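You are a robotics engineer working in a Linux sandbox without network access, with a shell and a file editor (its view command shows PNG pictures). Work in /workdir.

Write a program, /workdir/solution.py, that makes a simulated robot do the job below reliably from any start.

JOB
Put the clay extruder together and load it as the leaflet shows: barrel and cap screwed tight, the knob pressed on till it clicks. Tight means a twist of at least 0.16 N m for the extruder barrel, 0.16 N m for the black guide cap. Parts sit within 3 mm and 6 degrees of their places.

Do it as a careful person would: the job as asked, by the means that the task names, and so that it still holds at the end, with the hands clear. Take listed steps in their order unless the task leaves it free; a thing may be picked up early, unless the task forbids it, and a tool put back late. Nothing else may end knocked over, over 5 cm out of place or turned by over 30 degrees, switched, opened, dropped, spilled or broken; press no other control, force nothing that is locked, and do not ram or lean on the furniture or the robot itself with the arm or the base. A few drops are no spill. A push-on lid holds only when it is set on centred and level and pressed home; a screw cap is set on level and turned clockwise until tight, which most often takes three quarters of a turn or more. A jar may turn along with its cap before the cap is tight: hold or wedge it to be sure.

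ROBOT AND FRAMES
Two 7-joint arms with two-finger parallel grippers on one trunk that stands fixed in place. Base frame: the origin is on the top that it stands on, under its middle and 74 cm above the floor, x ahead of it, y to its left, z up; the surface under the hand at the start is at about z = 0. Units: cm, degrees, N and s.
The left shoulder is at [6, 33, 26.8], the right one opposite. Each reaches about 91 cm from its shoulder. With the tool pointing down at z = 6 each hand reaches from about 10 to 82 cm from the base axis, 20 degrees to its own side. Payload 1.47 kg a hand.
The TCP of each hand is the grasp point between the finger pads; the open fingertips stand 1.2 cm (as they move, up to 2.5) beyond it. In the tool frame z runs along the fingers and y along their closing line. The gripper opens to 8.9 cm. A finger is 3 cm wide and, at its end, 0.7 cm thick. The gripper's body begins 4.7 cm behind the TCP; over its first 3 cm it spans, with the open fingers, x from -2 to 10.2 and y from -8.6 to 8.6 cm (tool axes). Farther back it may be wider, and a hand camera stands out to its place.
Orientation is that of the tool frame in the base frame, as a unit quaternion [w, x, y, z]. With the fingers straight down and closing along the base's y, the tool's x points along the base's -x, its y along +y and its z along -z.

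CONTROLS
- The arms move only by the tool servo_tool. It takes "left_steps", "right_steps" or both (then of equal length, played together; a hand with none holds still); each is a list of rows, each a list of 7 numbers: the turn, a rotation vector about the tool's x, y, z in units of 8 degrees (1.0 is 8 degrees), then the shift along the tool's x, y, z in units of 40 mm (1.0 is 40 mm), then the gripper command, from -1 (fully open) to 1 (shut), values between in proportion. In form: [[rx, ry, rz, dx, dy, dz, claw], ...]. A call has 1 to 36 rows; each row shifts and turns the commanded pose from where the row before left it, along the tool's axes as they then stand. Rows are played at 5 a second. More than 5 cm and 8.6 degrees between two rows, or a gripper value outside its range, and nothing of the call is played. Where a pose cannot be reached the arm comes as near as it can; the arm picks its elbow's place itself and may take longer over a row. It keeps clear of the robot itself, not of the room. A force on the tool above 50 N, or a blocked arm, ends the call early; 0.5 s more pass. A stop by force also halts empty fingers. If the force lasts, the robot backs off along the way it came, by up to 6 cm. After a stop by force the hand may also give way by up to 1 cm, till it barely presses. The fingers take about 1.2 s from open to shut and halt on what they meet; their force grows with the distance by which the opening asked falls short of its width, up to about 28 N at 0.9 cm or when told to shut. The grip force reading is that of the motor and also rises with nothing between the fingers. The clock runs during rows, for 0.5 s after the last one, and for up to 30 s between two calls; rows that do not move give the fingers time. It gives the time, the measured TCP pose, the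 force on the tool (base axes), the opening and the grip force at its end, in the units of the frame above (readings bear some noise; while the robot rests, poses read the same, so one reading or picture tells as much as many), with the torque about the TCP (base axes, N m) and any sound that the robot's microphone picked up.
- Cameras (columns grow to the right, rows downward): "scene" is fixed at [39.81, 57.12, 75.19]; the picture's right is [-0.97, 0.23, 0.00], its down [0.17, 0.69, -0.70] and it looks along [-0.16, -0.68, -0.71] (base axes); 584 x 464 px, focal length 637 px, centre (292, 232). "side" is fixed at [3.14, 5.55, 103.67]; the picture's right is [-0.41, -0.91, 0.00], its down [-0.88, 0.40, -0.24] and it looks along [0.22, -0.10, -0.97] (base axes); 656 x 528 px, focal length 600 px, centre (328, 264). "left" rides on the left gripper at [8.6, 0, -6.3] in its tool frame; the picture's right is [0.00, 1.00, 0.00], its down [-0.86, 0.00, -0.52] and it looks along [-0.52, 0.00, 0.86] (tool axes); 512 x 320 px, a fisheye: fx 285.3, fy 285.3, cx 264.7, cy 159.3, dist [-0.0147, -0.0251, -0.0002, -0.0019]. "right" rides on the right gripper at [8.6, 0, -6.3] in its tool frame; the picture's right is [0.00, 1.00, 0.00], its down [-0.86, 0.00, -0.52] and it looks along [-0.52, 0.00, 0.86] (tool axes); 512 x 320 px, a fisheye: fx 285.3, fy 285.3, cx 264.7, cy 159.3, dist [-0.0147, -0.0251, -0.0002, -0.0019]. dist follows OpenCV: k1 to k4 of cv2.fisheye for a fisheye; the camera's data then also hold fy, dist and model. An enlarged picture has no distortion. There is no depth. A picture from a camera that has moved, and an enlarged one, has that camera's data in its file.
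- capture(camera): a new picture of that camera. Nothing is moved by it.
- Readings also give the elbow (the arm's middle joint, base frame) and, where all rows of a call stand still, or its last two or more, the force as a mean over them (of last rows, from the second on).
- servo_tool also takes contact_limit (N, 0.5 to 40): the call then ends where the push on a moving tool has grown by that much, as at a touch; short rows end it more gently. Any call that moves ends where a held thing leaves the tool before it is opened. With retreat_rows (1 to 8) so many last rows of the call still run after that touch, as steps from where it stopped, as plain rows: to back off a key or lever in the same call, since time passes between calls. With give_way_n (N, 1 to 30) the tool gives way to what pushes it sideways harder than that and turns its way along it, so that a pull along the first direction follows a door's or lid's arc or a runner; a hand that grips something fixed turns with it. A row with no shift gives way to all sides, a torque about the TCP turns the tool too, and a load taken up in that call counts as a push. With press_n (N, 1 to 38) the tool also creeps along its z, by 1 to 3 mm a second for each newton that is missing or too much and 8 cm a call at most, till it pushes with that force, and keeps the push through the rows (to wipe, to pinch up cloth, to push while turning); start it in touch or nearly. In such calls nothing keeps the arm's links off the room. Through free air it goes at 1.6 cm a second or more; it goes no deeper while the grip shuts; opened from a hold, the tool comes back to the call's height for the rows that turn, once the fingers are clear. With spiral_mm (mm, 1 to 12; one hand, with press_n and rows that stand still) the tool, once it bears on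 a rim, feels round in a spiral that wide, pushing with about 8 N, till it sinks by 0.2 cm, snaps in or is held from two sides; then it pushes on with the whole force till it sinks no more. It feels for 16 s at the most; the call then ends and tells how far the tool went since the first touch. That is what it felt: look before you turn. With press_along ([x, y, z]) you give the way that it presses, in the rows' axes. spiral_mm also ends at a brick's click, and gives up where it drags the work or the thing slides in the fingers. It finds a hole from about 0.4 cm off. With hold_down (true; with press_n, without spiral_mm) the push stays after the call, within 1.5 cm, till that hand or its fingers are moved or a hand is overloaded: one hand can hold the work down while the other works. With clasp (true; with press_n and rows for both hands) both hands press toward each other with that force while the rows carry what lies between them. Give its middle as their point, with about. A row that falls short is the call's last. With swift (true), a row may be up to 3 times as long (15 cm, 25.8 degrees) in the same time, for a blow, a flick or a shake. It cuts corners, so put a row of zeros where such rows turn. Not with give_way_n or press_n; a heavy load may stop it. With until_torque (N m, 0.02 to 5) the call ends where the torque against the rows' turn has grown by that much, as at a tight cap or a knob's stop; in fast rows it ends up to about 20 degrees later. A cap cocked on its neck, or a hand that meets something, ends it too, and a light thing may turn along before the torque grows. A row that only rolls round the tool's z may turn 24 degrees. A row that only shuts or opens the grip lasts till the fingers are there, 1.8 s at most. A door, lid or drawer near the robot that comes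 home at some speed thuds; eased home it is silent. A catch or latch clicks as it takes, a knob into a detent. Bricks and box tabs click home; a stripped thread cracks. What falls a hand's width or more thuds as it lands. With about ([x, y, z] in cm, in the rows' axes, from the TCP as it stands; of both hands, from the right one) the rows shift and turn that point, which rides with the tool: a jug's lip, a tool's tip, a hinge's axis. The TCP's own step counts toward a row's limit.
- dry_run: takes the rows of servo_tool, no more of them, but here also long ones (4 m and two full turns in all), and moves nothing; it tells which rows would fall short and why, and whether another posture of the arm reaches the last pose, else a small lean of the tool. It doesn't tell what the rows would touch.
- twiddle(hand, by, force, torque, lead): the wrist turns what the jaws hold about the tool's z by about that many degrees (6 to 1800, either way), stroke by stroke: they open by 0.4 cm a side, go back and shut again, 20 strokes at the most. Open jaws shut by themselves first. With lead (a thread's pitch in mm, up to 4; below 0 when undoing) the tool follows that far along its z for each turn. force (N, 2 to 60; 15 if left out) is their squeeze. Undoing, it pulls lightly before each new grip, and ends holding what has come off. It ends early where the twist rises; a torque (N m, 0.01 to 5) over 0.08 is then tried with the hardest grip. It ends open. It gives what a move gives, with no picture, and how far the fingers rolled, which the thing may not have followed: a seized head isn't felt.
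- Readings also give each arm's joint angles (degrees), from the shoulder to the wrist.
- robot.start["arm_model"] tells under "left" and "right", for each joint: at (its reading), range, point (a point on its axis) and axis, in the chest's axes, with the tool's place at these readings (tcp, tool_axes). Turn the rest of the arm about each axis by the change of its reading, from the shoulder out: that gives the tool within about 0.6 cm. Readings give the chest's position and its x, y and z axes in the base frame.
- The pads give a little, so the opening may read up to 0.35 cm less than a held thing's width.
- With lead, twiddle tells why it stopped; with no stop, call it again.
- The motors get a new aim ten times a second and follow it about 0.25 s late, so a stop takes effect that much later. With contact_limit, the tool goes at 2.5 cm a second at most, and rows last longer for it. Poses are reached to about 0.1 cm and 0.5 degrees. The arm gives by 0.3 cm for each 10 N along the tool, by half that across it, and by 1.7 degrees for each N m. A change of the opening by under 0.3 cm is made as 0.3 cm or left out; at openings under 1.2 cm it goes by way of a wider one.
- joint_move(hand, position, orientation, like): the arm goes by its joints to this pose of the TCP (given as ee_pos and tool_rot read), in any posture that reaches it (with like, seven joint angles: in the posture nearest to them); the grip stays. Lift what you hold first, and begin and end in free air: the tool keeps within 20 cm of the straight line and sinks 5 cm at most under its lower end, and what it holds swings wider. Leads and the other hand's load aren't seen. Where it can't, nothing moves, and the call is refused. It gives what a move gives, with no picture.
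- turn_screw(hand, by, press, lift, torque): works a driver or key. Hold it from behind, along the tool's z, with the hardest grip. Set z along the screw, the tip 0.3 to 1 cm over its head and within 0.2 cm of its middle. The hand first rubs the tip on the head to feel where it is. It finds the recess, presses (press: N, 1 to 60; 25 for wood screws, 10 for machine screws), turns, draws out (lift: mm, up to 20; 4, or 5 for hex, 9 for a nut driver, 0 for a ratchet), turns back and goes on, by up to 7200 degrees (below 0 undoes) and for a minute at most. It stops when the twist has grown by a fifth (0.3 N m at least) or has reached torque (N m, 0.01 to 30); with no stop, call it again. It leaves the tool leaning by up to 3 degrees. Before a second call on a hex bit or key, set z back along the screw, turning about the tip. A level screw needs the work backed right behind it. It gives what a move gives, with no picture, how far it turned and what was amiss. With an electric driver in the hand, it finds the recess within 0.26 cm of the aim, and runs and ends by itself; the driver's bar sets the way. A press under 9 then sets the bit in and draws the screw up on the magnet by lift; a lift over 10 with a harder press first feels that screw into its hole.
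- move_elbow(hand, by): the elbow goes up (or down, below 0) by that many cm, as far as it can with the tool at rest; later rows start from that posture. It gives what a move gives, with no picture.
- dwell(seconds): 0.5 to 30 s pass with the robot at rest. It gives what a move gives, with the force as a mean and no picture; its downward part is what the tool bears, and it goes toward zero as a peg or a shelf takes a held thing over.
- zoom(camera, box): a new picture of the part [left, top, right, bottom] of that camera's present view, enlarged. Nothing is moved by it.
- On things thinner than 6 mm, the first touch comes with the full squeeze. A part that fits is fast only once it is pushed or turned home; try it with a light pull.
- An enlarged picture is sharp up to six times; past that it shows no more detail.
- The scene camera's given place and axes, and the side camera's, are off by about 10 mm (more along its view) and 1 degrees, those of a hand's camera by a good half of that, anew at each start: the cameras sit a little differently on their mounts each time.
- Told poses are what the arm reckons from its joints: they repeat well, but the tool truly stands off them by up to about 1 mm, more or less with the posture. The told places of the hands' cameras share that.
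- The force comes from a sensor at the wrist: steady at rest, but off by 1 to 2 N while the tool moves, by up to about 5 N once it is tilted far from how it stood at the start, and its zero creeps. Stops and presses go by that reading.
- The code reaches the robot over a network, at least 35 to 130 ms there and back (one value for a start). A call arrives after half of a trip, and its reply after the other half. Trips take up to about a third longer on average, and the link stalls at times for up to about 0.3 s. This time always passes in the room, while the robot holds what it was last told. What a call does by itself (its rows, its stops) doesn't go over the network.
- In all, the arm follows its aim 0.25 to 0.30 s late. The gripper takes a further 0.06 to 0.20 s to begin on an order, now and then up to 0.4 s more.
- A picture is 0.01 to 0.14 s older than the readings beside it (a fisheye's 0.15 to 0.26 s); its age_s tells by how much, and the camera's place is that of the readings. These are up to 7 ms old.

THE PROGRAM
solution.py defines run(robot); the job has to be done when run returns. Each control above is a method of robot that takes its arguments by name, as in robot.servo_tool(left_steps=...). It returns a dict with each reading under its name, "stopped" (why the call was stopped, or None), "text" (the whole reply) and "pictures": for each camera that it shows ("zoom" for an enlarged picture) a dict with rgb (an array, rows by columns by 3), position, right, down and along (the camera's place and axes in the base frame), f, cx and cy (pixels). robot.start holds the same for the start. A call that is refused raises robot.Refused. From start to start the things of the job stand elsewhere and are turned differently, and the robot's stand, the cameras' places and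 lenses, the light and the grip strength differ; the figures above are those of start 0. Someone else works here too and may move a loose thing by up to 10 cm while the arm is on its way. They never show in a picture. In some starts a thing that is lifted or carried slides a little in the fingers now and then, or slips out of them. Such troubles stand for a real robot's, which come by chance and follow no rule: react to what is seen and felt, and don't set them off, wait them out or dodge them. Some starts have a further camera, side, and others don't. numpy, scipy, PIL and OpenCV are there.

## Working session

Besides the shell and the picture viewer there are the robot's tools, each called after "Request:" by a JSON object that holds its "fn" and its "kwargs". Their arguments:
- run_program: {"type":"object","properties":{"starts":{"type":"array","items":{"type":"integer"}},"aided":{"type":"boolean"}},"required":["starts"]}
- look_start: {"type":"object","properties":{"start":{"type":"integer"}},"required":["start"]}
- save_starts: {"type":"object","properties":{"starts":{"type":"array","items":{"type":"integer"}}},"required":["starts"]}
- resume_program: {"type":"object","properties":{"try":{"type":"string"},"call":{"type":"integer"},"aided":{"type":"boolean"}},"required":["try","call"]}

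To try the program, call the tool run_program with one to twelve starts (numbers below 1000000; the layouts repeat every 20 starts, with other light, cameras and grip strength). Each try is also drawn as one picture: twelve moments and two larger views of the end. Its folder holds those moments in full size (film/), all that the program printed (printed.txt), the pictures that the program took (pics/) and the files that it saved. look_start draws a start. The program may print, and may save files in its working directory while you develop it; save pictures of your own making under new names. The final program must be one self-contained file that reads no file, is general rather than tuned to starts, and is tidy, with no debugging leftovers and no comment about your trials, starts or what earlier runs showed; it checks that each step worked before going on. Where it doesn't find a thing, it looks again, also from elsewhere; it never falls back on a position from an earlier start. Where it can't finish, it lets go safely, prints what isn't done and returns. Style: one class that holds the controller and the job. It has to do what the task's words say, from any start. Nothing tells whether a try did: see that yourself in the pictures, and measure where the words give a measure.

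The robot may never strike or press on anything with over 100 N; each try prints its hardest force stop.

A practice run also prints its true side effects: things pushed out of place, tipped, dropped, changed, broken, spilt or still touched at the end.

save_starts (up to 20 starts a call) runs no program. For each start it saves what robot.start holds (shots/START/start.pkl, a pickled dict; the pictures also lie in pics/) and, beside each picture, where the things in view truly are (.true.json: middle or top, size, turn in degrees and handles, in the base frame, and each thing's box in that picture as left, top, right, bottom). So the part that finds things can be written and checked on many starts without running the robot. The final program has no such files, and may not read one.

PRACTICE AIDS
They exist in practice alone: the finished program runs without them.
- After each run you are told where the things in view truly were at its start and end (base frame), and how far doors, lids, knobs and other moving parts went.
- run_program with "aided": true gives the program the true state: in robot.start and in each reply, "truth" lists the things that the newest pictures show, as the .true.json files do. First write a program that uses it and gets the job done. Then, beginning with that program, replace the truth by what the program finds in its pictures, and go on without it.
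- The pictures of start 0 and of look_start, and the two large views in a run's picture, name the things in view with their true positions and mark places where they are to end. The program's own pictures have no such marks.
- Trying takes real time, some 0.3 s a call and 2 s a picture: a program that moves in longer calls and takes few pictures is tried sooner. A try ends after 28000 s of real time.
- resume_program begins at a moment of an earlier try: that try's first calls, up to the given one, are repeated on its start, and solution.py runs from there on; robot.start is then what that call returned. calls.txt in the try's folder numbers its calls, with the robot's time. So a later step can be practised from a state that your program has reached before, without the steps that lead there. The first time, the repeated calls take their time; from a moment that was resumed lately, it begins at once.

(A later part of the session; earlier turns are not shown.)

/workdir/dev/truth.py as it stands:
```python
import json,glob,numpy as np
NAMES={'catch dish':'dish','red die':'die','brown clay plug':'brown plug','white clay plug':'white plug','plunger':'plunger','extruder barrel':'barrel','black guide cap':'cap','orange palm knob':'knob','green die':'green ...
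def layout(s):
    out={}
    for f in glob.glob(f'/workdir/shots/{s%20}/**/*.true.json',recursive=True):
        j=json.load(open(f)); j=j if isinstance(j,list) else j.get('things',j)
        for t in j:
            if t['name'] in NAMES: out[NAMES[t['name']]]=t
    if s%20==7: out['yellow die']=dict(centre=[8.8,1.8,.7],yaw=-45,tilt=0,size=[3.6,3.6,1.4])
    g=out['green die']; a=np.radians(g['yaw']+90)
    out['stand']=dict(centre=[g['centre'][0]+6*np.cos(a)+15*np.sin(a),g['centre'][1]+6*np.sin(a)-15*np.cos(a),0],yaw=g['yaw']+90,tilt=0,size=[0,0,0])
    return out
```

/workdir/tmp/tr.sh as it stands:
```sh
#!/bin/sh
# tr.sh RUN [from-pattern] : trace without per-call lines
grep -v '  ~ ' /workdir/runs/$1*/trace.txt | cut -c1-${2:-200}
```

```bash
cd /workdir && sed -n 100,128p src/c_motion.py; ls runs; ls runs/023*; cat runs/023*/trace.txt | cut -c1-260 | tail -30; cat tmp/b.py; cat dev/off.py; cat tmp/ov.py; ls shots | head -50
```

```text
    def body(self, hand, folded=False):
        """One arm with its hand, as spheres where it now stands or where it would be folded up."""
        centres, tools = self.arm_spheres(hand, self.folds(hand)[0] if folded else self.joints(hand))
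        spheres = self.hand_spheres(self.opening(hand))
        return np.vstack([np.c_[centres[0], ARM_SPHERES[:, 4]],
                          np.c_[apply(tools[0] if folded else self.tool(hand), spheres[:, :3]), spheres[:, 3]]])

    def prisms(self, skip=()):
        """Everything low that stands on the table, except what is named."""
        found = ROBOT_PRISMS + [prism(pose(arm.foot), rounding=6.4, heights=(0, 1.5)) for arm in self.arms.values()]
        if self.stand is not None and "stand" not in skip:
            found += [prism(self.stand, (7.35, 5), 0, (0, 1.1), offset=-1.15),
                      prism(self.stand, (1.2, 7.2), 0, (0, 0.9)), prism(self.stand, (2.3, 1.6), 0, (0, 5.9), 3.5),
                      prism(self.stand, rounding=3.2, heights=(4.8, 6.9))]
            found += [piece for name, at in self.fitted.items() for piece in self.footprint(name, at)]
        for name, at in self.things.items():
            if name not in skip:
                found += self.footprint(name, at)
        return np.array(found)

    @staticmethod
    def footprint(name, at):
        """A part at a pose, as one prism for each of its convex pieces."""
        found = []
        for piece in PARTS[name].pieces:
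            corners = apply(at, piece)
            middle, size, yaw = cv2.minAreaRect(corners[:, :2].astype(np.float32))
            rounding = min(size) / 2 if name != "dish" and abs(at[2, 2]) > 0.9 else 0.0
002_start15
003_start15
004_start15
005_start15
006_start15
007_start15
008_start15
008_start7
009_start20
009_start21
009_start22
009_start23
009_start24
009_start25
009_start26
009_start27
009_start28
009_start29
009_start30
009_start31
010_start32
010_start33
010_start34
010_start35
010_start36
010_start37
010_start38
010_start39
011_start24
012_start24
013_start21
013_start24
014_start24
015_start24
016_start24
017_start24
018_start24
019_start24
020_start24
021_start24
022_start24
023_start24
calls.txt
film
film.png
log.pkl
pics
printed.txt
snap_end.pkl
solution.py
trace.txt
[287 660s]   ~ servo l 3 [ 0.1  -0.   21.27] yaw -0.7 [-0.92 -0.11] F [0.1, 0.7, -0.4] [-0.14, 0.01, 0.0] o 5.61 0.0 
[288 661s]   ~ servo l 4 [ 0.12  0.08 24.26] yaw -0.8 [-0.92 -0.11] F [0.0, 0.5, -0.2] [-0.12, -0.01, -0.01] o 5.61 0.0  miss [0.03 0.03 0.02]
[289 661s] inspect knob q 0.96 err [-0.13 -0.1   0.05] true z 19.7 tilt 0 yaw 93.0 vs -0
[289 661s] check knob [-0.05 -0.05 18.66] [-0.4 -0.4 -0.6] q 0.96
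[290 663s]   ~ servo l 3 [ 0.12  0.07 24.24] yaw -0.8 [-0.92 -0.11] F [0.0, 0.5, -0.2] [-0.11, -0.01, -0.02] o 0.0 19.5 
[291 664s]   ~ servo l 2 [-0.   -0.02 23.56] yaw -0.8 [-0.92  0.01] F [-0.1, 0.6, 0.1] [-0.13, -0.03, 0.0] o 0.0 19.2  miss [-0.01  0.01 -0.02]
[292 667s]   ~ servo l 18 [ 0.04 -0.05 23.34] yaw -0.8 [-0.92  0.01] F [-0.3, 0.2, 0.5] [-0.06, -0.05, -0.01] o 0.0 19.6 {'stopped': "stopped in row 9 (left hand): the force on the tool changed by as much as was asked; the commanded pose now lies on the row's 
[292 667s] sink left [ 0.03 -0.02  0.76] foot  F [-0.3, 0.2, 0.5] [-0.06, -0.05, -0.01]
[293 669s]   ~ servo l 10 [ 0.1  -0.17 23.29] yaw -0.7 [-0.58 -0.34] F [-0.5, 1.5, 11.5] [-0.02, 0.01, -0.01] o 0.0 17.8 
[294 669s] [18.5, 20.8] [12.4, 19.3]
[295 672s]   ~ servo l 10 [ 0.14 -0.25 23.14] yaw -0.8 [-0.46 -0.45] F [-2.5, 3.2, 20.0] [0.07, 0.16, -0.01] o 0.0 19.5 {'heard': 'snap'}
[296 672s] [18.4, 20.7] [12.4, 19.3]
[297 674s]   ~ servo l 10 [ 0.18 -0.33 23.16] yaw -0.8 [-0.46 -0.68] F [-4.4, 4.2, 27.9] [0.12, 0.26, -0.01] o 0.0 19.1 
[298 674s] [18.3, 20.8] [12.3, 19.3]
[299 676s]   ~ servo l 3 [-0.14  0.27 24.79] yaw -0.4 [-1.6   0.58] F [0.0, 0.7, -0.1] [-0.14, -0.01, -0.01] o 0.0 19.4  miss [-0.15  0.3  -1.79]
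[300 677s]   ~ servo l 2 [-0.05 -0.11 26.62] yaw -1.0 [-1.14  0.13] F [0.0, 0.2, -0.1] [-0.07, -0.02, -0.02] o 0.0 19.6  miss [-0.06 -0.08  0.04]
[301 679s]   ~ servo l 3 [-0.04 -0.11 26.61] yaw -0.8 [-1.14  0.13] F [0.2, 0.3, -0.2] [-0.07, 0.01, -0.02] o 5.57 0.2 
[302 679s] inspect knob q 0.87 err [-0.09 -0.11  0.01] true z 19.6 tilt 0 yaw 92.0 vs 0
[302 679s] check knob [-0.11 -0.05 18.51] [-0.2 -0.1 -0.1] q 0.87
[302 679s] SNAPSHOT end
[302 679s] real 14s
def body(e):
    h='left'; L=e.loads[h]; top=apply(e.tool(h)@L.pose,UP[None]*2.2)[0]
    e.let_go(h,3); e.check(h,'knob',pose((0,0,18.62))); e.set_opening(h,0)
    g=e.aims[h].copy(); g[:3,3]=top+UP*(fingertip(0)+0.3); e.move(h,g)
    e.sink(h,moved(g,UP*-1),0.06,3)
    for n in (12,20,28):
        e.play(h,e.still(h,10),press_n=n); e.call('capture',camera=h); e.say(e.truth['knob']['foot_top_z'],e.truth['plunger']['foot_top_z'])
    e.aims[h]=e.tool(h); e.move(h,moved(g,UP*3)); e.set_opening(h,5.6); e.check(h,'knob',pose((0,0,18.5)))
import sys,pickle,glob,time,numpy as np,cv2
sys.path.insert(0,'/workdir'); sys.path.insert(0,'/workdir/dev')
from types import SimpleNamespace
import truth
np.set_printoptions(precision=2,suppress=True,linewidth=200)
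S={}
exec(compile(''.join(open(f).read() for f in sorted(glob.glob('/workdir/src/*.py'))),'joined','exec'),S)
globals().update({k:v for k,v in S.items() if not k.startswith('__')})
def fresh(s):
    st=pickle.load(open(f'/workdir/shots/{s%20}/start.pkl','rb'))
    return Extruder(SimpleNamespace(start=st))
def true_pose(n,t):
    if n=='leaflet': return pose((*t['centre'][:2],0),(0,0,t['yaw']+90))@pose((-9.65,0,0))
    if n=='stand': return pose(t['centre'],(0,0,t['yaw']))
    return pose(t['centre'],(0,0,t['yaw']+(90 if n=='dish' else 0)))@pose(turn=(0,t['tilt'],0))@pose((0,0,-PARTS[n].height/2))
def true_poses(s): return {n:true_pose(n,t) for n,t in truth.layout(s).items()}
PAL=dict(wood=(60,110,160),pale=(230,230,230),black=(40,40,40),brown=(20,50,110),red=(0,0,255),orange=(0,140,255),green=(0,200,0),yellow=(0,255,255),blue=(255,80,0))
def paint(c):
    im=np.zeros(c.shape+(3,),np.uint8)+np.uint8([120,0,120])
    for k,v in PAL.items(): im[c==S[k.upper()]]=v
    return im
import json
from PIL import Image
def load_view(e,png,hand,opening=8.88):
    j=json.load(open(png[:-4]+'.json')); j['rgb']=np.array(Image.open(png).convert('RGB'))
    v=e.view(hand,j); v.opening=opening; v.rgb=j['rgb']; return v
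def log_view(l):
    v=SimpleNamespace(**l['view']); v.image=cv2.GaussianBlur(v.rgb.astype(np.float32),(0,0),0.8); return v
def draw(e,v,items,k=1,screens=True):
    im=cv2.resize(v.rgb[...,::-1].copy(),None,fx=k,fy=k,interpolation=cv2.INTER_CUBIC)
    for n,at,col in items:
        _,px,_=e.outline(v,PARTS[n],np.linalg.inv(e.eye(v))@at,e.screens(v) if screens else [])
        for p in px: cv2.circle(im,tuple(np.round(((p+.5)*k-.5)*16).astype(int)),12,col,-1,cv2.LINE_AA,4)
    return im
def tile(ims,cols,out):
    h=max(i.shape[0] for i in ims); w=max(i.shape[1] for i in ims); rows=-(-len(ims)//cols)
    g=np.zeros((h*rows,w*cols,3),np.uint8)
    for k,i in enumerate(ims): g[k//cols*h:k//cols*h+i.shape[0],k%cols*w:k%cols*w+i.shape[1]]=i
    cv2.imwrite(out,g)
import sys; sys.path.insert(0,'dev')
from off import *
d=glob.glob(f'runs/{sys.argv[1]}*')[0]; s=int(d.split('start')[1].split('_')[0]); e=fresh(s); L=[l for l in pickle.load(open(d+'/log.pkl','rb')) if l['tag']!='update']
ims=[]
for n in map(int,sys.argv[2].split(',')):
    ls=[l for l in L if l['view']['n']==n]; v=log_view(ls[0]); e.mounts=ls[0]['mounts']
    last={l['name']:l for l in ls if 'name' in l}
    im=draw(e,v,[(k,l['at'],(0,255,0) if l['tag']!='base' else (255,255,0)) for k,l in last.items()] if len(sys.argv)<5 else [])
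    cv2.putText(im,str(n),(3,16),0,0.6,(255,0,255),2); ims.append(im)
tile(ims,int(sys.argv[3]) if len(sys.argv)>3 else 3,'tmp/g.png')
0
1
10
11
12
13
14
15
16
17
18
19
2
3
4
5
6
7
8
9
```

```bash
cd /workdir && for r in 017 018 019 021; do echo == $r; sh tmp/tr.sh $r 190; done
```

```text
== 017
[38 48s] calibrated left q 0.46 mount [-0.17  0.12 -1.04  0.43  0.15  0.07] stand [32.52  0.94 -0.01] [0.  0.  0.3] lean [ 0.21 -0.01]
[77 97s] calibrated right q 0.47 mount [ 0.06 -0.08 -0.39  0.17  0.17  0.2 ] stand [32.47  1.03 -0.01] [ 0.  0. -0.] lean [0.05 0.04]
[77 97s] surveyed leaflet [49. -7.  0.] [0. 0. 0.] dis 0.81/0.3 die 0.82/0.1 bar 0.78/0.1 bro 0.89/0.1 whi 0.91/0.1 plu 0.84/0.1 cap 0.96/0.2 kno 0.91/0.2 gre 0.89/0.1 yel 0.90/0.1
[77 97s] SNAPSHOT dish
[86 142s] hover dish left cost 3.9 yaw -167 tilt -0 score 0.88 err [ 0.03 -0.03 -0.  ] true z 0.9 tilt 0 yaw 101.0 vs 12
[88 147s] inspect dish q 0.83 err [-0.    0.03  0.01] true z 0.9 tilt 0 yaw 101.0 vs -169
[93 154s] feel dish q 0.54 0.56 open 4.99 d [-0.14 -0.02  0.  ] [-0.  -1.6  0.1] mid [-3.74 -0.02  2.02] err [-0.1  -0.06 -0.03] true z 12.0 tilt 0 yaw 101.0 vs -169
[93 154s] SNAPSHOT dish_held
[97 160s] feel dish q 0.70 0.65 open 4.99 d [0.03 0.   0.01] [-0.   0.1  0.1] mid [-3.72 -0.02  2.03] err [ 0.07 -0.06 -0.08] true z 10.3 tilt 2 yaw -90.0 vs 0
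[97 160s] base stand q 0.33 d [-0.  0. -0.]
[102 172s] sink left [-0.06 -0.    0.73] foot [-2.77 -0.01  0.94] F [0.0, -0.1, 0.4] [-0.06, -0.1, -0.01]
[104 177s] sink left [-0.47  0.01 -0.03] foot [-1.78  0.01  1.01] F [-0.9, -0.3, 0.2] [-0.01, -0.01, -0.03]
[107 180s] inspect dish q 0.46 err [ 0.06 -0.16  0.06] true z 1.7 tilt 0 yaw -90.0 vs 0
[107 180s] check dish [-1.96 -0.09  0.87] [ 0.1 -0.2 -0. ] q 0.46
[107 180s] SNAPSHOT die
[117 197s] hover die right cost 2.3 yaw 0 tilt -0 score 0.76 err [-0.05  0.    0.  ] true z 0.7 tilt 0 yaw -37.0 vs -0
[119 202s] inspect die q 0.86 err [0.02 0.06 0.03] true z 0.7 tilt 0 yaw -37.0 vs 53
[124 209s] feel die q 0.49 0.84 open 3.56 d [ 0.07  0.03 -0.08] [-0.   0.   0.2] mid [0.07 0.03 2.35] err [-0.07  0.03  0.14] true z 11.7 tilt 0 yaw -37.0 vs 53
[124 209s] SNAPSHOT die_held
[127 212s] feel die q 0.79 0.75 open 3.56 d [0. 0. 0.] [ 0.  -0.   0.1] mid [0.07 0.03 2.35] err [-0.03  0.    0.12] true z 12.5 tilt 0 yaw -90.0 vs -0
[127 212s] base stand q 0.38 d [ 0.01 -0.01  0.  ]
[129 218s] sink left [0.01 0.01 0.29] foot [0.02 0.01 6.44] F [-0.1, -0.6, 0.1] [0.05, -0.01, 0.01]
[132 222s] inspect die q 0.78 err [-0.01  0.    0.08] true z 7.0 tilt 0 yaw -90.0 vs 0
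[132 222s] check die [ 0.01 -0.03  6.39] [0.  0.2 0.1] q 0.78
[132 222s] SNAPSHOT barrel
[135 228s] hover barrel right cost 1.6 yaw -118 tilt -0 score 0.75 err [-0.06 -0.01  0.  ] true z 2.5 tilt 95 yaw -118.0 vs 62
[137 232s] inspect barrel q 0.38 err [-0.03 -0.06  0.  ] true z 2.5 tilt 95 yaw -118.0 vs 62
[142 241s] feel barrel q 0.33 0.38 open 4.36 d [-0.03  0.03 -0.12] [ 0.  -0.2  0. ] mid [1.21 0.03 0.94] err [ 0.   -0.05  0.14] true z 13.5 tilt 95 yaw -109.0 vs 59
[145 244s] feel barrel q 0.45 0.36 open 4.36 d [-0.01  0.01  0.01] [0. 0. 0.] mid [1.2  0.04 0.95] err [-0.04 -0.12  0.06] true z 13.5 tilt 95 yaw -108.0 vs 60
[147 252s] sink left [-0.01  0.05  0.4 ] foot [ 6.5  23.47  2.96] F [0.1, -0.2, -0.3] [0.03, 0.01, 0.0]
[152 261s] hover barrel right cost 3.1 yaw -120 tilt 45 score 0.83 err [-0.    0.08  0.  ] true z 2.5 tilt 95 yaw -70.0 vs 59
[154 264s] inspect barrel q 0.51 err [0.02 0.06 0.  ] true z 2.5 tilt 95 yaw -70.0 vs 60
[159 273s] feel barrel q 0.54 0.52 open 4.36 d [ 0.01 -0.01  0.02] [ 0.  -0.2 -0. ] mid [ 0.91 -0.01  1.94] err [0.   0.03 0.02] true z 13.5 tilt 94 yaw -66.0 vs 60
[164 280s] feel barrel q 0.49 0.40 open 4.36 d [-0.    0.    0.01] [ 0.  -0.1 -0. ] mid [ 0.9  -0.01  1.95] err [-0.01  0.05 -0.1 ] true z 15.2 tilt 0 yaw -66.0 vs 120
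[166 288s] sink left [-0.03 -0.02  0.25] foot [ 4.5  19.96 -0.04] F [-0.9, 0.4, -0.2] [-0.03, -0.04, -0.07]
[171 298s] hover barrel right cost 1.2 yaw 0 tilt -0 score 0.00 MISS
[205 343s] hover barrel left cost 1.2 yaw 15 tilt -0 score 0.54 MISS
[211 351s] hover barrel left cost 1.2 yaw 15 tilt -0 score 0.55 MISS
[252 410s] hover barrel left cost 3.3 yaw -0 tilt -0 score 0.34 MISS
[297 476s] hover barrel left cost 4.5 yaw -12 tilt -35 score 0.59 err [10.87 48.84 -1.5 ] true z 4.0 tilt 0 yaw -67.0 vs -85
[297 476s] Traceback (most recent call last):
  File "solution.py", line 1364, in run
    try: e.assemble(); e.snapshot('end')
         ~~~~~~~~~~^^
  File "solution.py", line 1286, in assemble
    self.fit_barrel(self.fetch("barrel"))
                    ~~~~~~~~~~^^^^^^^^^^
  File "solution.py", line 1349, in fetch
    self.snapshot(name.replace(' ','_')); h=super().fetch(name); self.snapshot(name.replace(' ','_')+'_held'); return h
                                            ~~~~~~~~~~~~~^^^^^^
  File "solution.py", line 1212, in fetch
    hand = self.take(name)
  File "solution.py", line 1142, in take
    plan = self.approach(name)
  File "solution.py", line 1114, in approach
    raise Trouble(f"the {name} does not stay where it is seen")
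<run_path>.Trouble: the barrel does not stay where it is seen

[297 476s] real 249s
== 018
[132 222s] SNAPSHOT barrel
[135 228s] hover barrel right cost 1.6 yaw -118 tilt -0 score 0.78 err [-0.08 -0.    0.  ] true z 2.5 tilt 95 yaw -118.0 vs 62
[137 232s] inspect barrel q 0.39 err [-0.06 -0.09  0.  ] true z 2.5 tilt 95 yaw -118.0 vs 62
[142 240s] feel barrel q 0.37 0.34 open 4.36 d [0.   0.01 0.  ] [-0.   0.1 -0. ] mid [1.17 0.01 1.11] err [-0.07 -0.12 -0.03] true z 13.5 tilt 95 yaw -114.0 vs 61
[145 244s] feel barrel q 0.37 0.40 open 4.36 d [ 0.04  0.02 -0.1 ] [ 0.  -0.3  0. ] mid [1.21 0.03 1.01] err [-0.07 -0.08  0.02] true z 13.7 tilt 94 yaw -115.0 vs 59
[147 252s] sink left [ 0.05 -0.01  0.42] foot [ 6.57 23.41  2.96] F [-0.3, -0.5, -0.5] [0.1, -0.06, -0.01]
[152 260s] hover barrel right cost 3.1 yaw -120 tilt 45 score 0.86 err [-0.02  0.05  0.  ] true z 2.5 tilt 95 yaw -70.0 vs 59
[154 264s] inspect barrel q 0.47 err [ 0.   -0.01  0.  ] true z 2.5 tilt 95 yaw -70.0 vs 59
[159 273s] feel barrel q 0.57 0.51 open 4.36 d [0.01 0.   0.01] [-0.  -0.2  0. ] mid [0.93 0.   1.96] err [ 0.04  0.06 -0.05] true z 13.5 tilt 95 yaw -67.0 vs 58
[164 279s] feel barrel q 0.61 0.48 open 4.36 d [-0.    0.01  0.01] [-0.  -0.1  0. ] mid [0.93 0.01 1.97] err [-0.02 -0.04 -0.11] true z 15.2 tilt 0 yaw -66.0 vs 120
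[166 288s] sink left [0.02 0.03 0.22] foot [ 4.55 20.02 -0.07] F [-0.7, 0.0, 0.1] [-0.01, -0.06, -0.05]
[171 298s] hover barrel right cost 1.2 yaw 0 tilt -0 score 0.83 err [-0.05  0.05  0.  ] true z 4.0 tilt 0 yaw -66.0 vs 120
[173 302s] inspect barrel q 0.54 err [-0.02  0.08 -0.  ] true z 4.0 tilt 0 yaw -66.0 vs 120
[178 310s] feel barrel q 0.43 0.55 open 4.4 d [-0.06  0.02  0.06] [ 0.1  0.2 -0. ] mid [-0.03  0.02  3.  ] err [ 0.02  0.08 -0.04] true z 15.0 tilt 0 yaw -66.0 vs 120
[178 310s] SNAPSHOT barrel_held
[181 313s] feel barrel q 0.64 0.57 open 4.4 d [-0.  0.  0.] [ 0.1 -0.   0. ] mid [-0.03  0.03  3.  ] err [-0.03  0.03 -0.07] true z 16.8 tilt 0 yaw -66.0 vs 120
[181 313s] base stand q 0.62 d [ 0.   -0.03  0.  ]
[183 320s] sink left [ 0.03 -0.    0.77] foot [ 0.02 -0.03  6.52] F [-0.6, -0.7, -0.2] [0.06, -0.04, -0.02]
[183 320s] SNAPSHOT end
[183 320s] real 48s
== 019
[184 375s] time: 375.0
 left_elbow: [-4.21, 32.98, 54.79]
right_ee_pos: [32.49, 1.04, 13.12]
right_tool_rot: [0.004, 1.0, -0.004, 0.004]
right_ft_force: [-0.3, -0.2, -0.2]
right_mean force: [-0.21, -0.28, -0.24]
right_wrist_torque: [0.03, -0.04, 0.0]
right_opening: 6.64
right_grasp_force: 0.1
right_joint angles: [32.8, 0.7, 19.6, 133.4, -1.3, 46.1, 53.8]
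right_elbow: [9.5, -28.69, 56.0]
chest position: [-0.02, -0.01, 26.81]
chest axes: [[1.0, 0.0, 0.0], [0.0, 1.0, 0.0], [0.0, 0.0, 1.0]]
fingers rolled: 900.0
strokes: 6
[185 375s] {'name': 'extruder barrel', 'centre': [32.5, 1.0, 10.1], 'size': [5.4, 5.4, 8.0], 'yaw': 113.0, 'tilt': 0, 'foot_top_z': [6.1, 14.1]}
[186 402s] time: 402.0
 3.02]
right_tool_rot: [0.002, 0.875, 0.485, 0.002]
right_ft_force: [-0.1, -0.2, -0.1]
right_mean force: [-0.19, -0.23, -0.17]
right_wrist_torque: [0.04, -0.01, 0.02]
right_opening: 6.64
right_grasp_force: 0.0
right_joint angles: [30.3, 0.6, 21.9, 133.7, -0.7, 45.6, -5.3]
right_elbow: [9.5, -28.69, 56.0]
chest position: [-0.02, -0.01, 26.81]
chest axes: [[1.0, 0.0, 0.0], [0.0, 1.0, 0.0], [0.0, 0.0, 1.0]]
fingers rolled: 177.0
strokes: 4
stopped: the twist at the wrist rose to the torque asked for
[187 402s] {'name': 'extruder barrel', 'centre': [32.5, 1.0, 10.0], 'size': [5.4, 5.4, 8.0], 'yaw': -61.0, 'tilt': 0, 'foot_top_z': [6.0, 14.0]}
[187 402s] SNAPSHOT end
[187 402s] real 29s
== 021
[190 405s] inspect barrel q 0.64 err [ 0.01  0.01 -0.15] true z 10.0 tilt 0 yaw -61.0 vs -0
[190 405s] check barrel [ 0.03 -0.03  5.86] [-0.   0.1 -0.2] q 0.64
[190 405s] SNAPSHOT brown_plug
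[194 411s] hover brown plug right cost 1.2 yaw -30 tilt -0 score 0.87 err [-0.05 -0.01  0.01] true z 1.2 tilt 0 yaw -145.0 vs -0
[196 416s] inspect brown plug q 0.89 err [-0.05  0.05  0.01] true z 1.2 tilt 0 yaw -145.0 vs -0
[201 423s] feel brown plug q 0.54 0.81 open 3.17 d [-0.07  0.03  0.02] [-0.   0.8  0. ] mid [-0.06  0.03  2.38] err [ 0.09 -0.02  0.05] true z 12.2 tilt 0 yaw -145.0 vs 0
[201 423s] SNAPSHOT brown_plug_held
[204 426s] feel brown plug q 0.84 0.84 open 3.17 d [-0.  0.  0.] [ 0.  0. -0.] mid [-0.06  0.03  2.38] err [ 0.05  0.07 -0.01] true z 20.2 tilt 1 yaw -115.0 vs 30
[204 426s] base barrel q 0.62 d [-0.01  0.02  0.  ]
[206 433s] sink left [-0.02 -0.02 -0.06] foot [-0.01 -0.02 13.04] F [-0.5, -0.6, -0.6] [0.09, -0.07, 0.02]
[209 436s] inspect brown plug q 0.00 err [0.07 0.03 0.02] true z 8.9 tilt 0 yaw -119.0 vs -0
[209 436s] check brown plug [0.   0.   7.72] [0. 0. 0.] q 0.00
[209 436s] SNAPSHOT white_plug
[212 441s] hover white plug right cost 1.0 yaw -60 tilt -0 score 0.89 err [-0.04 -0.01  0.01] true z 1.2 tilt 0 yaw -82.0 vs -0
[214 446s] inspect white plug q 0.92 err [ 0.02 -0.04  0.01] true z 1.2 tilt 0 yaw -82.0 vs 0
[219 453s] feel white plug q 0.80 0.80 open 3.17 d [0.01 0.02 0.03] [-0.   0.1  0. ] mid [0.04 0.02 2.37] err [ 0.01 -0.03  0.06] true z 12.2 tilt 0 yaw -82.0 vs -0
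[219 453s] SNAPSHOT white_plug_held
[222 456s] feel white plug q 0.88 0.84 open 3.17 d [-0. -0.  0.] [ 0.  0. -0.] mid [0.03 0.02 2.38] err [ 0.08  0.04 -0.01] true z 20.2 tilt 0 yaw -22.0 vs 60
[222 456s] base barrel q 0.66 d [-0.02  0.03  0.  ]
[224 464s] sink left [ 0.02 -0.03 -0.04] foot [ 0.02 -0.04 13.06] F [-0.1, -0.3, -0.6] [0.05, -0.01, 0.01]
[227 467s] inspect white plug q 0.00 err [-0.13  0.13  0.04] true z 11.3 tilt 0 yaw -16.0 vs -0
[227 467s] check white plug [ 0.    0.   10.14] [0. 0. 0.] q 0.00
[227 467s] SNAPSHOT plunger
[230 472s] hover plunger right cost 0.2 yaw 0 tilt -0 score 0.89 err [0.07 0.01 0.  ] true z 3.4 tilt 0 yaw 16.0 vs -0
[232 476s] inspect plunger q 0.73 err [0.08 0.   0.  ] true z 3.4 tilt 0 yaw 16.0 vs -0
[237 484s] feel plunger q 0.54 0.54 open 1.21 d [-0.02  0.03 -0.02] [ 0.1 -0.1 -0. ] mid [-0.01  0.03  1.44] err [-0.01  0.08  0.05] true z 14.4 tilt 0 yaw 16.0 vs -0
[237 484s] SNAPSHOT plunger_held
[240 487s] feel plunger q 0.70 0.57 open 1.21 d [-0.    0.   -0.01] [ 0.   0.1 -0. ] mid [-0.01  0.04  1.43] err [0.01 0.04 0.09] true z 22.3 tilt 0 yaw 16.0 vs -0
[240 487s] base barrel q 0.67 d [-0.02  0.01 -0.  ]
[242 496s] sink left [0.04 0.01 0.42] foot [ 0.04  0.   12.52] F [0.1, -0.3, 0.1] [0.05, 0.01, 0.02]
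[245 500s] inspect plunger q 0.69 err [-0.    0.05  0.06] true z 15.9 tilt 0 yaw 16.0 vs 0
[245 500s] check plunger [-0.08  0.01 12.57] [-0.1  0.   0.1] q 0.69
[245 500s] SNAPSHOT cap
[253 510s] hover cap left cost 2.2 yaw -15 tilt -0 score 0.97 err [ 0.01 -0.13  0.  ] true z 0.8 tilt 0 yaw 52.0 vs 0
[255 515s] inspect cap q 0.45 err [ 0.05 -0.07  0.  ] true z 0.8 tilt 0 yaw 52.0 vs 0
[260 522s] feel cap q 0.38 0.74 open 5.61 d [ 0.06 -0.04 -0.07] [ 0.1 -0.4  0. ] mid [ 0.02 -0.04  1.59] err [-0.1  -0.11  0.06] true z 11.9 tilt 0 yaw 52.0 vs 0
[260 522s] SNAPSHOT cap_held
[263 525s] feel cap q 0.81 0.74 open 5.61 d [ 0. -0.  0.] [ 0.  0. -0.] mid [ 0.02 -0.05  1.59] err [-0.09 -0.13  0.04] true z 25.1 tilt 1 yaw 67.0 vs 15
[263 525s] base plunger q 0.63 d [-0.02 -0.08 -0.  ]
[266 541s] sink left [-0.06 -0.02  1.2 ] foot [-0.06 -0.02 13.8 ] F [-0.4, -0.2, 0.6] [-0.05, -0.02, -0.02]
[266 541s] SNAPSHOT cap_on
[271 631s] inspect cap q 0.81 err [ 0.   -0.14 -0.02] true z 14.0 tilt 0 yaw 74.0 vs 1
[271 631s] check cap [-0.02 -0.08 13.18] [-0.   0.   0.4] q 0.81
[271 631s] SNAPSHOT knob
[274 635s] hover knob left cost 0.8 yaw 0 tilt -0 score 0.87 err [ 0.03 -0.21  0.  ] true z 1.1 tilt 0 yaw 94.0 vs -0
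[276 639s] inspect knob q 0.89 err [ 0.06 -0.14  0.02] true z 1.1 tilt 0 yaw 94.0 vs 1
[281 647s] feel knob q 0.43 0.81 open 3.81 d [ 0.04 -0.05 -0.06] [ 0. -1. -0.] mid [ 0.06 -0.05  1.51] err [-0.1  -0.07  0.13] true z 12.1 tilt 0 yaw 94.0 vs 1
[281 647s] SNAPSHOT knob_held
[284 650s] feel knob q 0.90 0.85 open 3.81 d [-0.    0.    0.01] [0. 0. 0.] mid [ 0.06 -0.04  1.51] err [-0.14 -0.08 -0.04] true z 25.5 tilt 1 yaw 93.0 vs 0
[284 650s] base plunger q 0.49 d [-0.01 -0.1  -0.  ]
[286 658s] sink left [ 0.02 -0.03  0.42] foot [ 0.02 -0.03 18.62] F [0.0, 0.7, 0.7] [-0.14, 0.0, 0.0]
[286 658s] SNAPSHOT end
[286 658s] real 107s
```

```bash
cd /workdir && python3 tmp/ov.py 021 190,204,209,222,227,240 3 raw && grep -n "def hand_spheres" -A18 src/c_motion.py
```

```text
81:    def hand_spheres(opening, load=None):
82-        """The gripper, its camera and its load as spheres (x, y, z, radius) in the tool frame."""
83-        tip, pad = fingertip(opening), opening / 2
84-        finger = [(x, pad + 0.4, tip - back, 0.5) for x in (-1.1, 0, 1.1) for back in (0.5, 1.6, 2.8)]
85-        finger += [(0, pad + 0.6, tip - 2, 1.0), (0, pad + 1, tip - 4.4, 1.5), (0, pad + 2.7, tip - 5.9, 1.3),
86-                   (0, pad + 3.7, tip - 6.3 - opening / 6, 1.5), (0.5, 2.7, -7, 2.9), (0, 1.8, -11.5, 3.8)]
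87-        middle = [(0.5, 0, -7, 2.9), (0, 0, -16, 4.6), (-4.2, 0, -9.9, 2.5), (6, 0, -10.7, 1.3), (9.2, 0, -8.2, 2.1)]
88-        spheres = np.vstack([finger, np.array(finger) * [1, -1, 1, 1], middle])
89-        if load is not None:
90-            filling = PARTS[load.name].spheres
91-            spheres = np.vstack([spheres, np.c_[apply(load.pose, filling[:, :3]), filling[:, 3]]])
92-        return spheres
93-
94-    def arm_spheres(self, hand, joints):
95-        """Centres of one arm's spheres for each row of joint angles, and its tool poses."""
96-        arm = self.arms[hand]
97-        frames = self.links(arm, np.atleast_2d(joints))
98-        centres = apply(frames[:, ARM_SPHERES[:, 0].astype(int)], arm.centres)[:, :, 0]
99-        return centres, frames[:, 7] @ arm.tool
```

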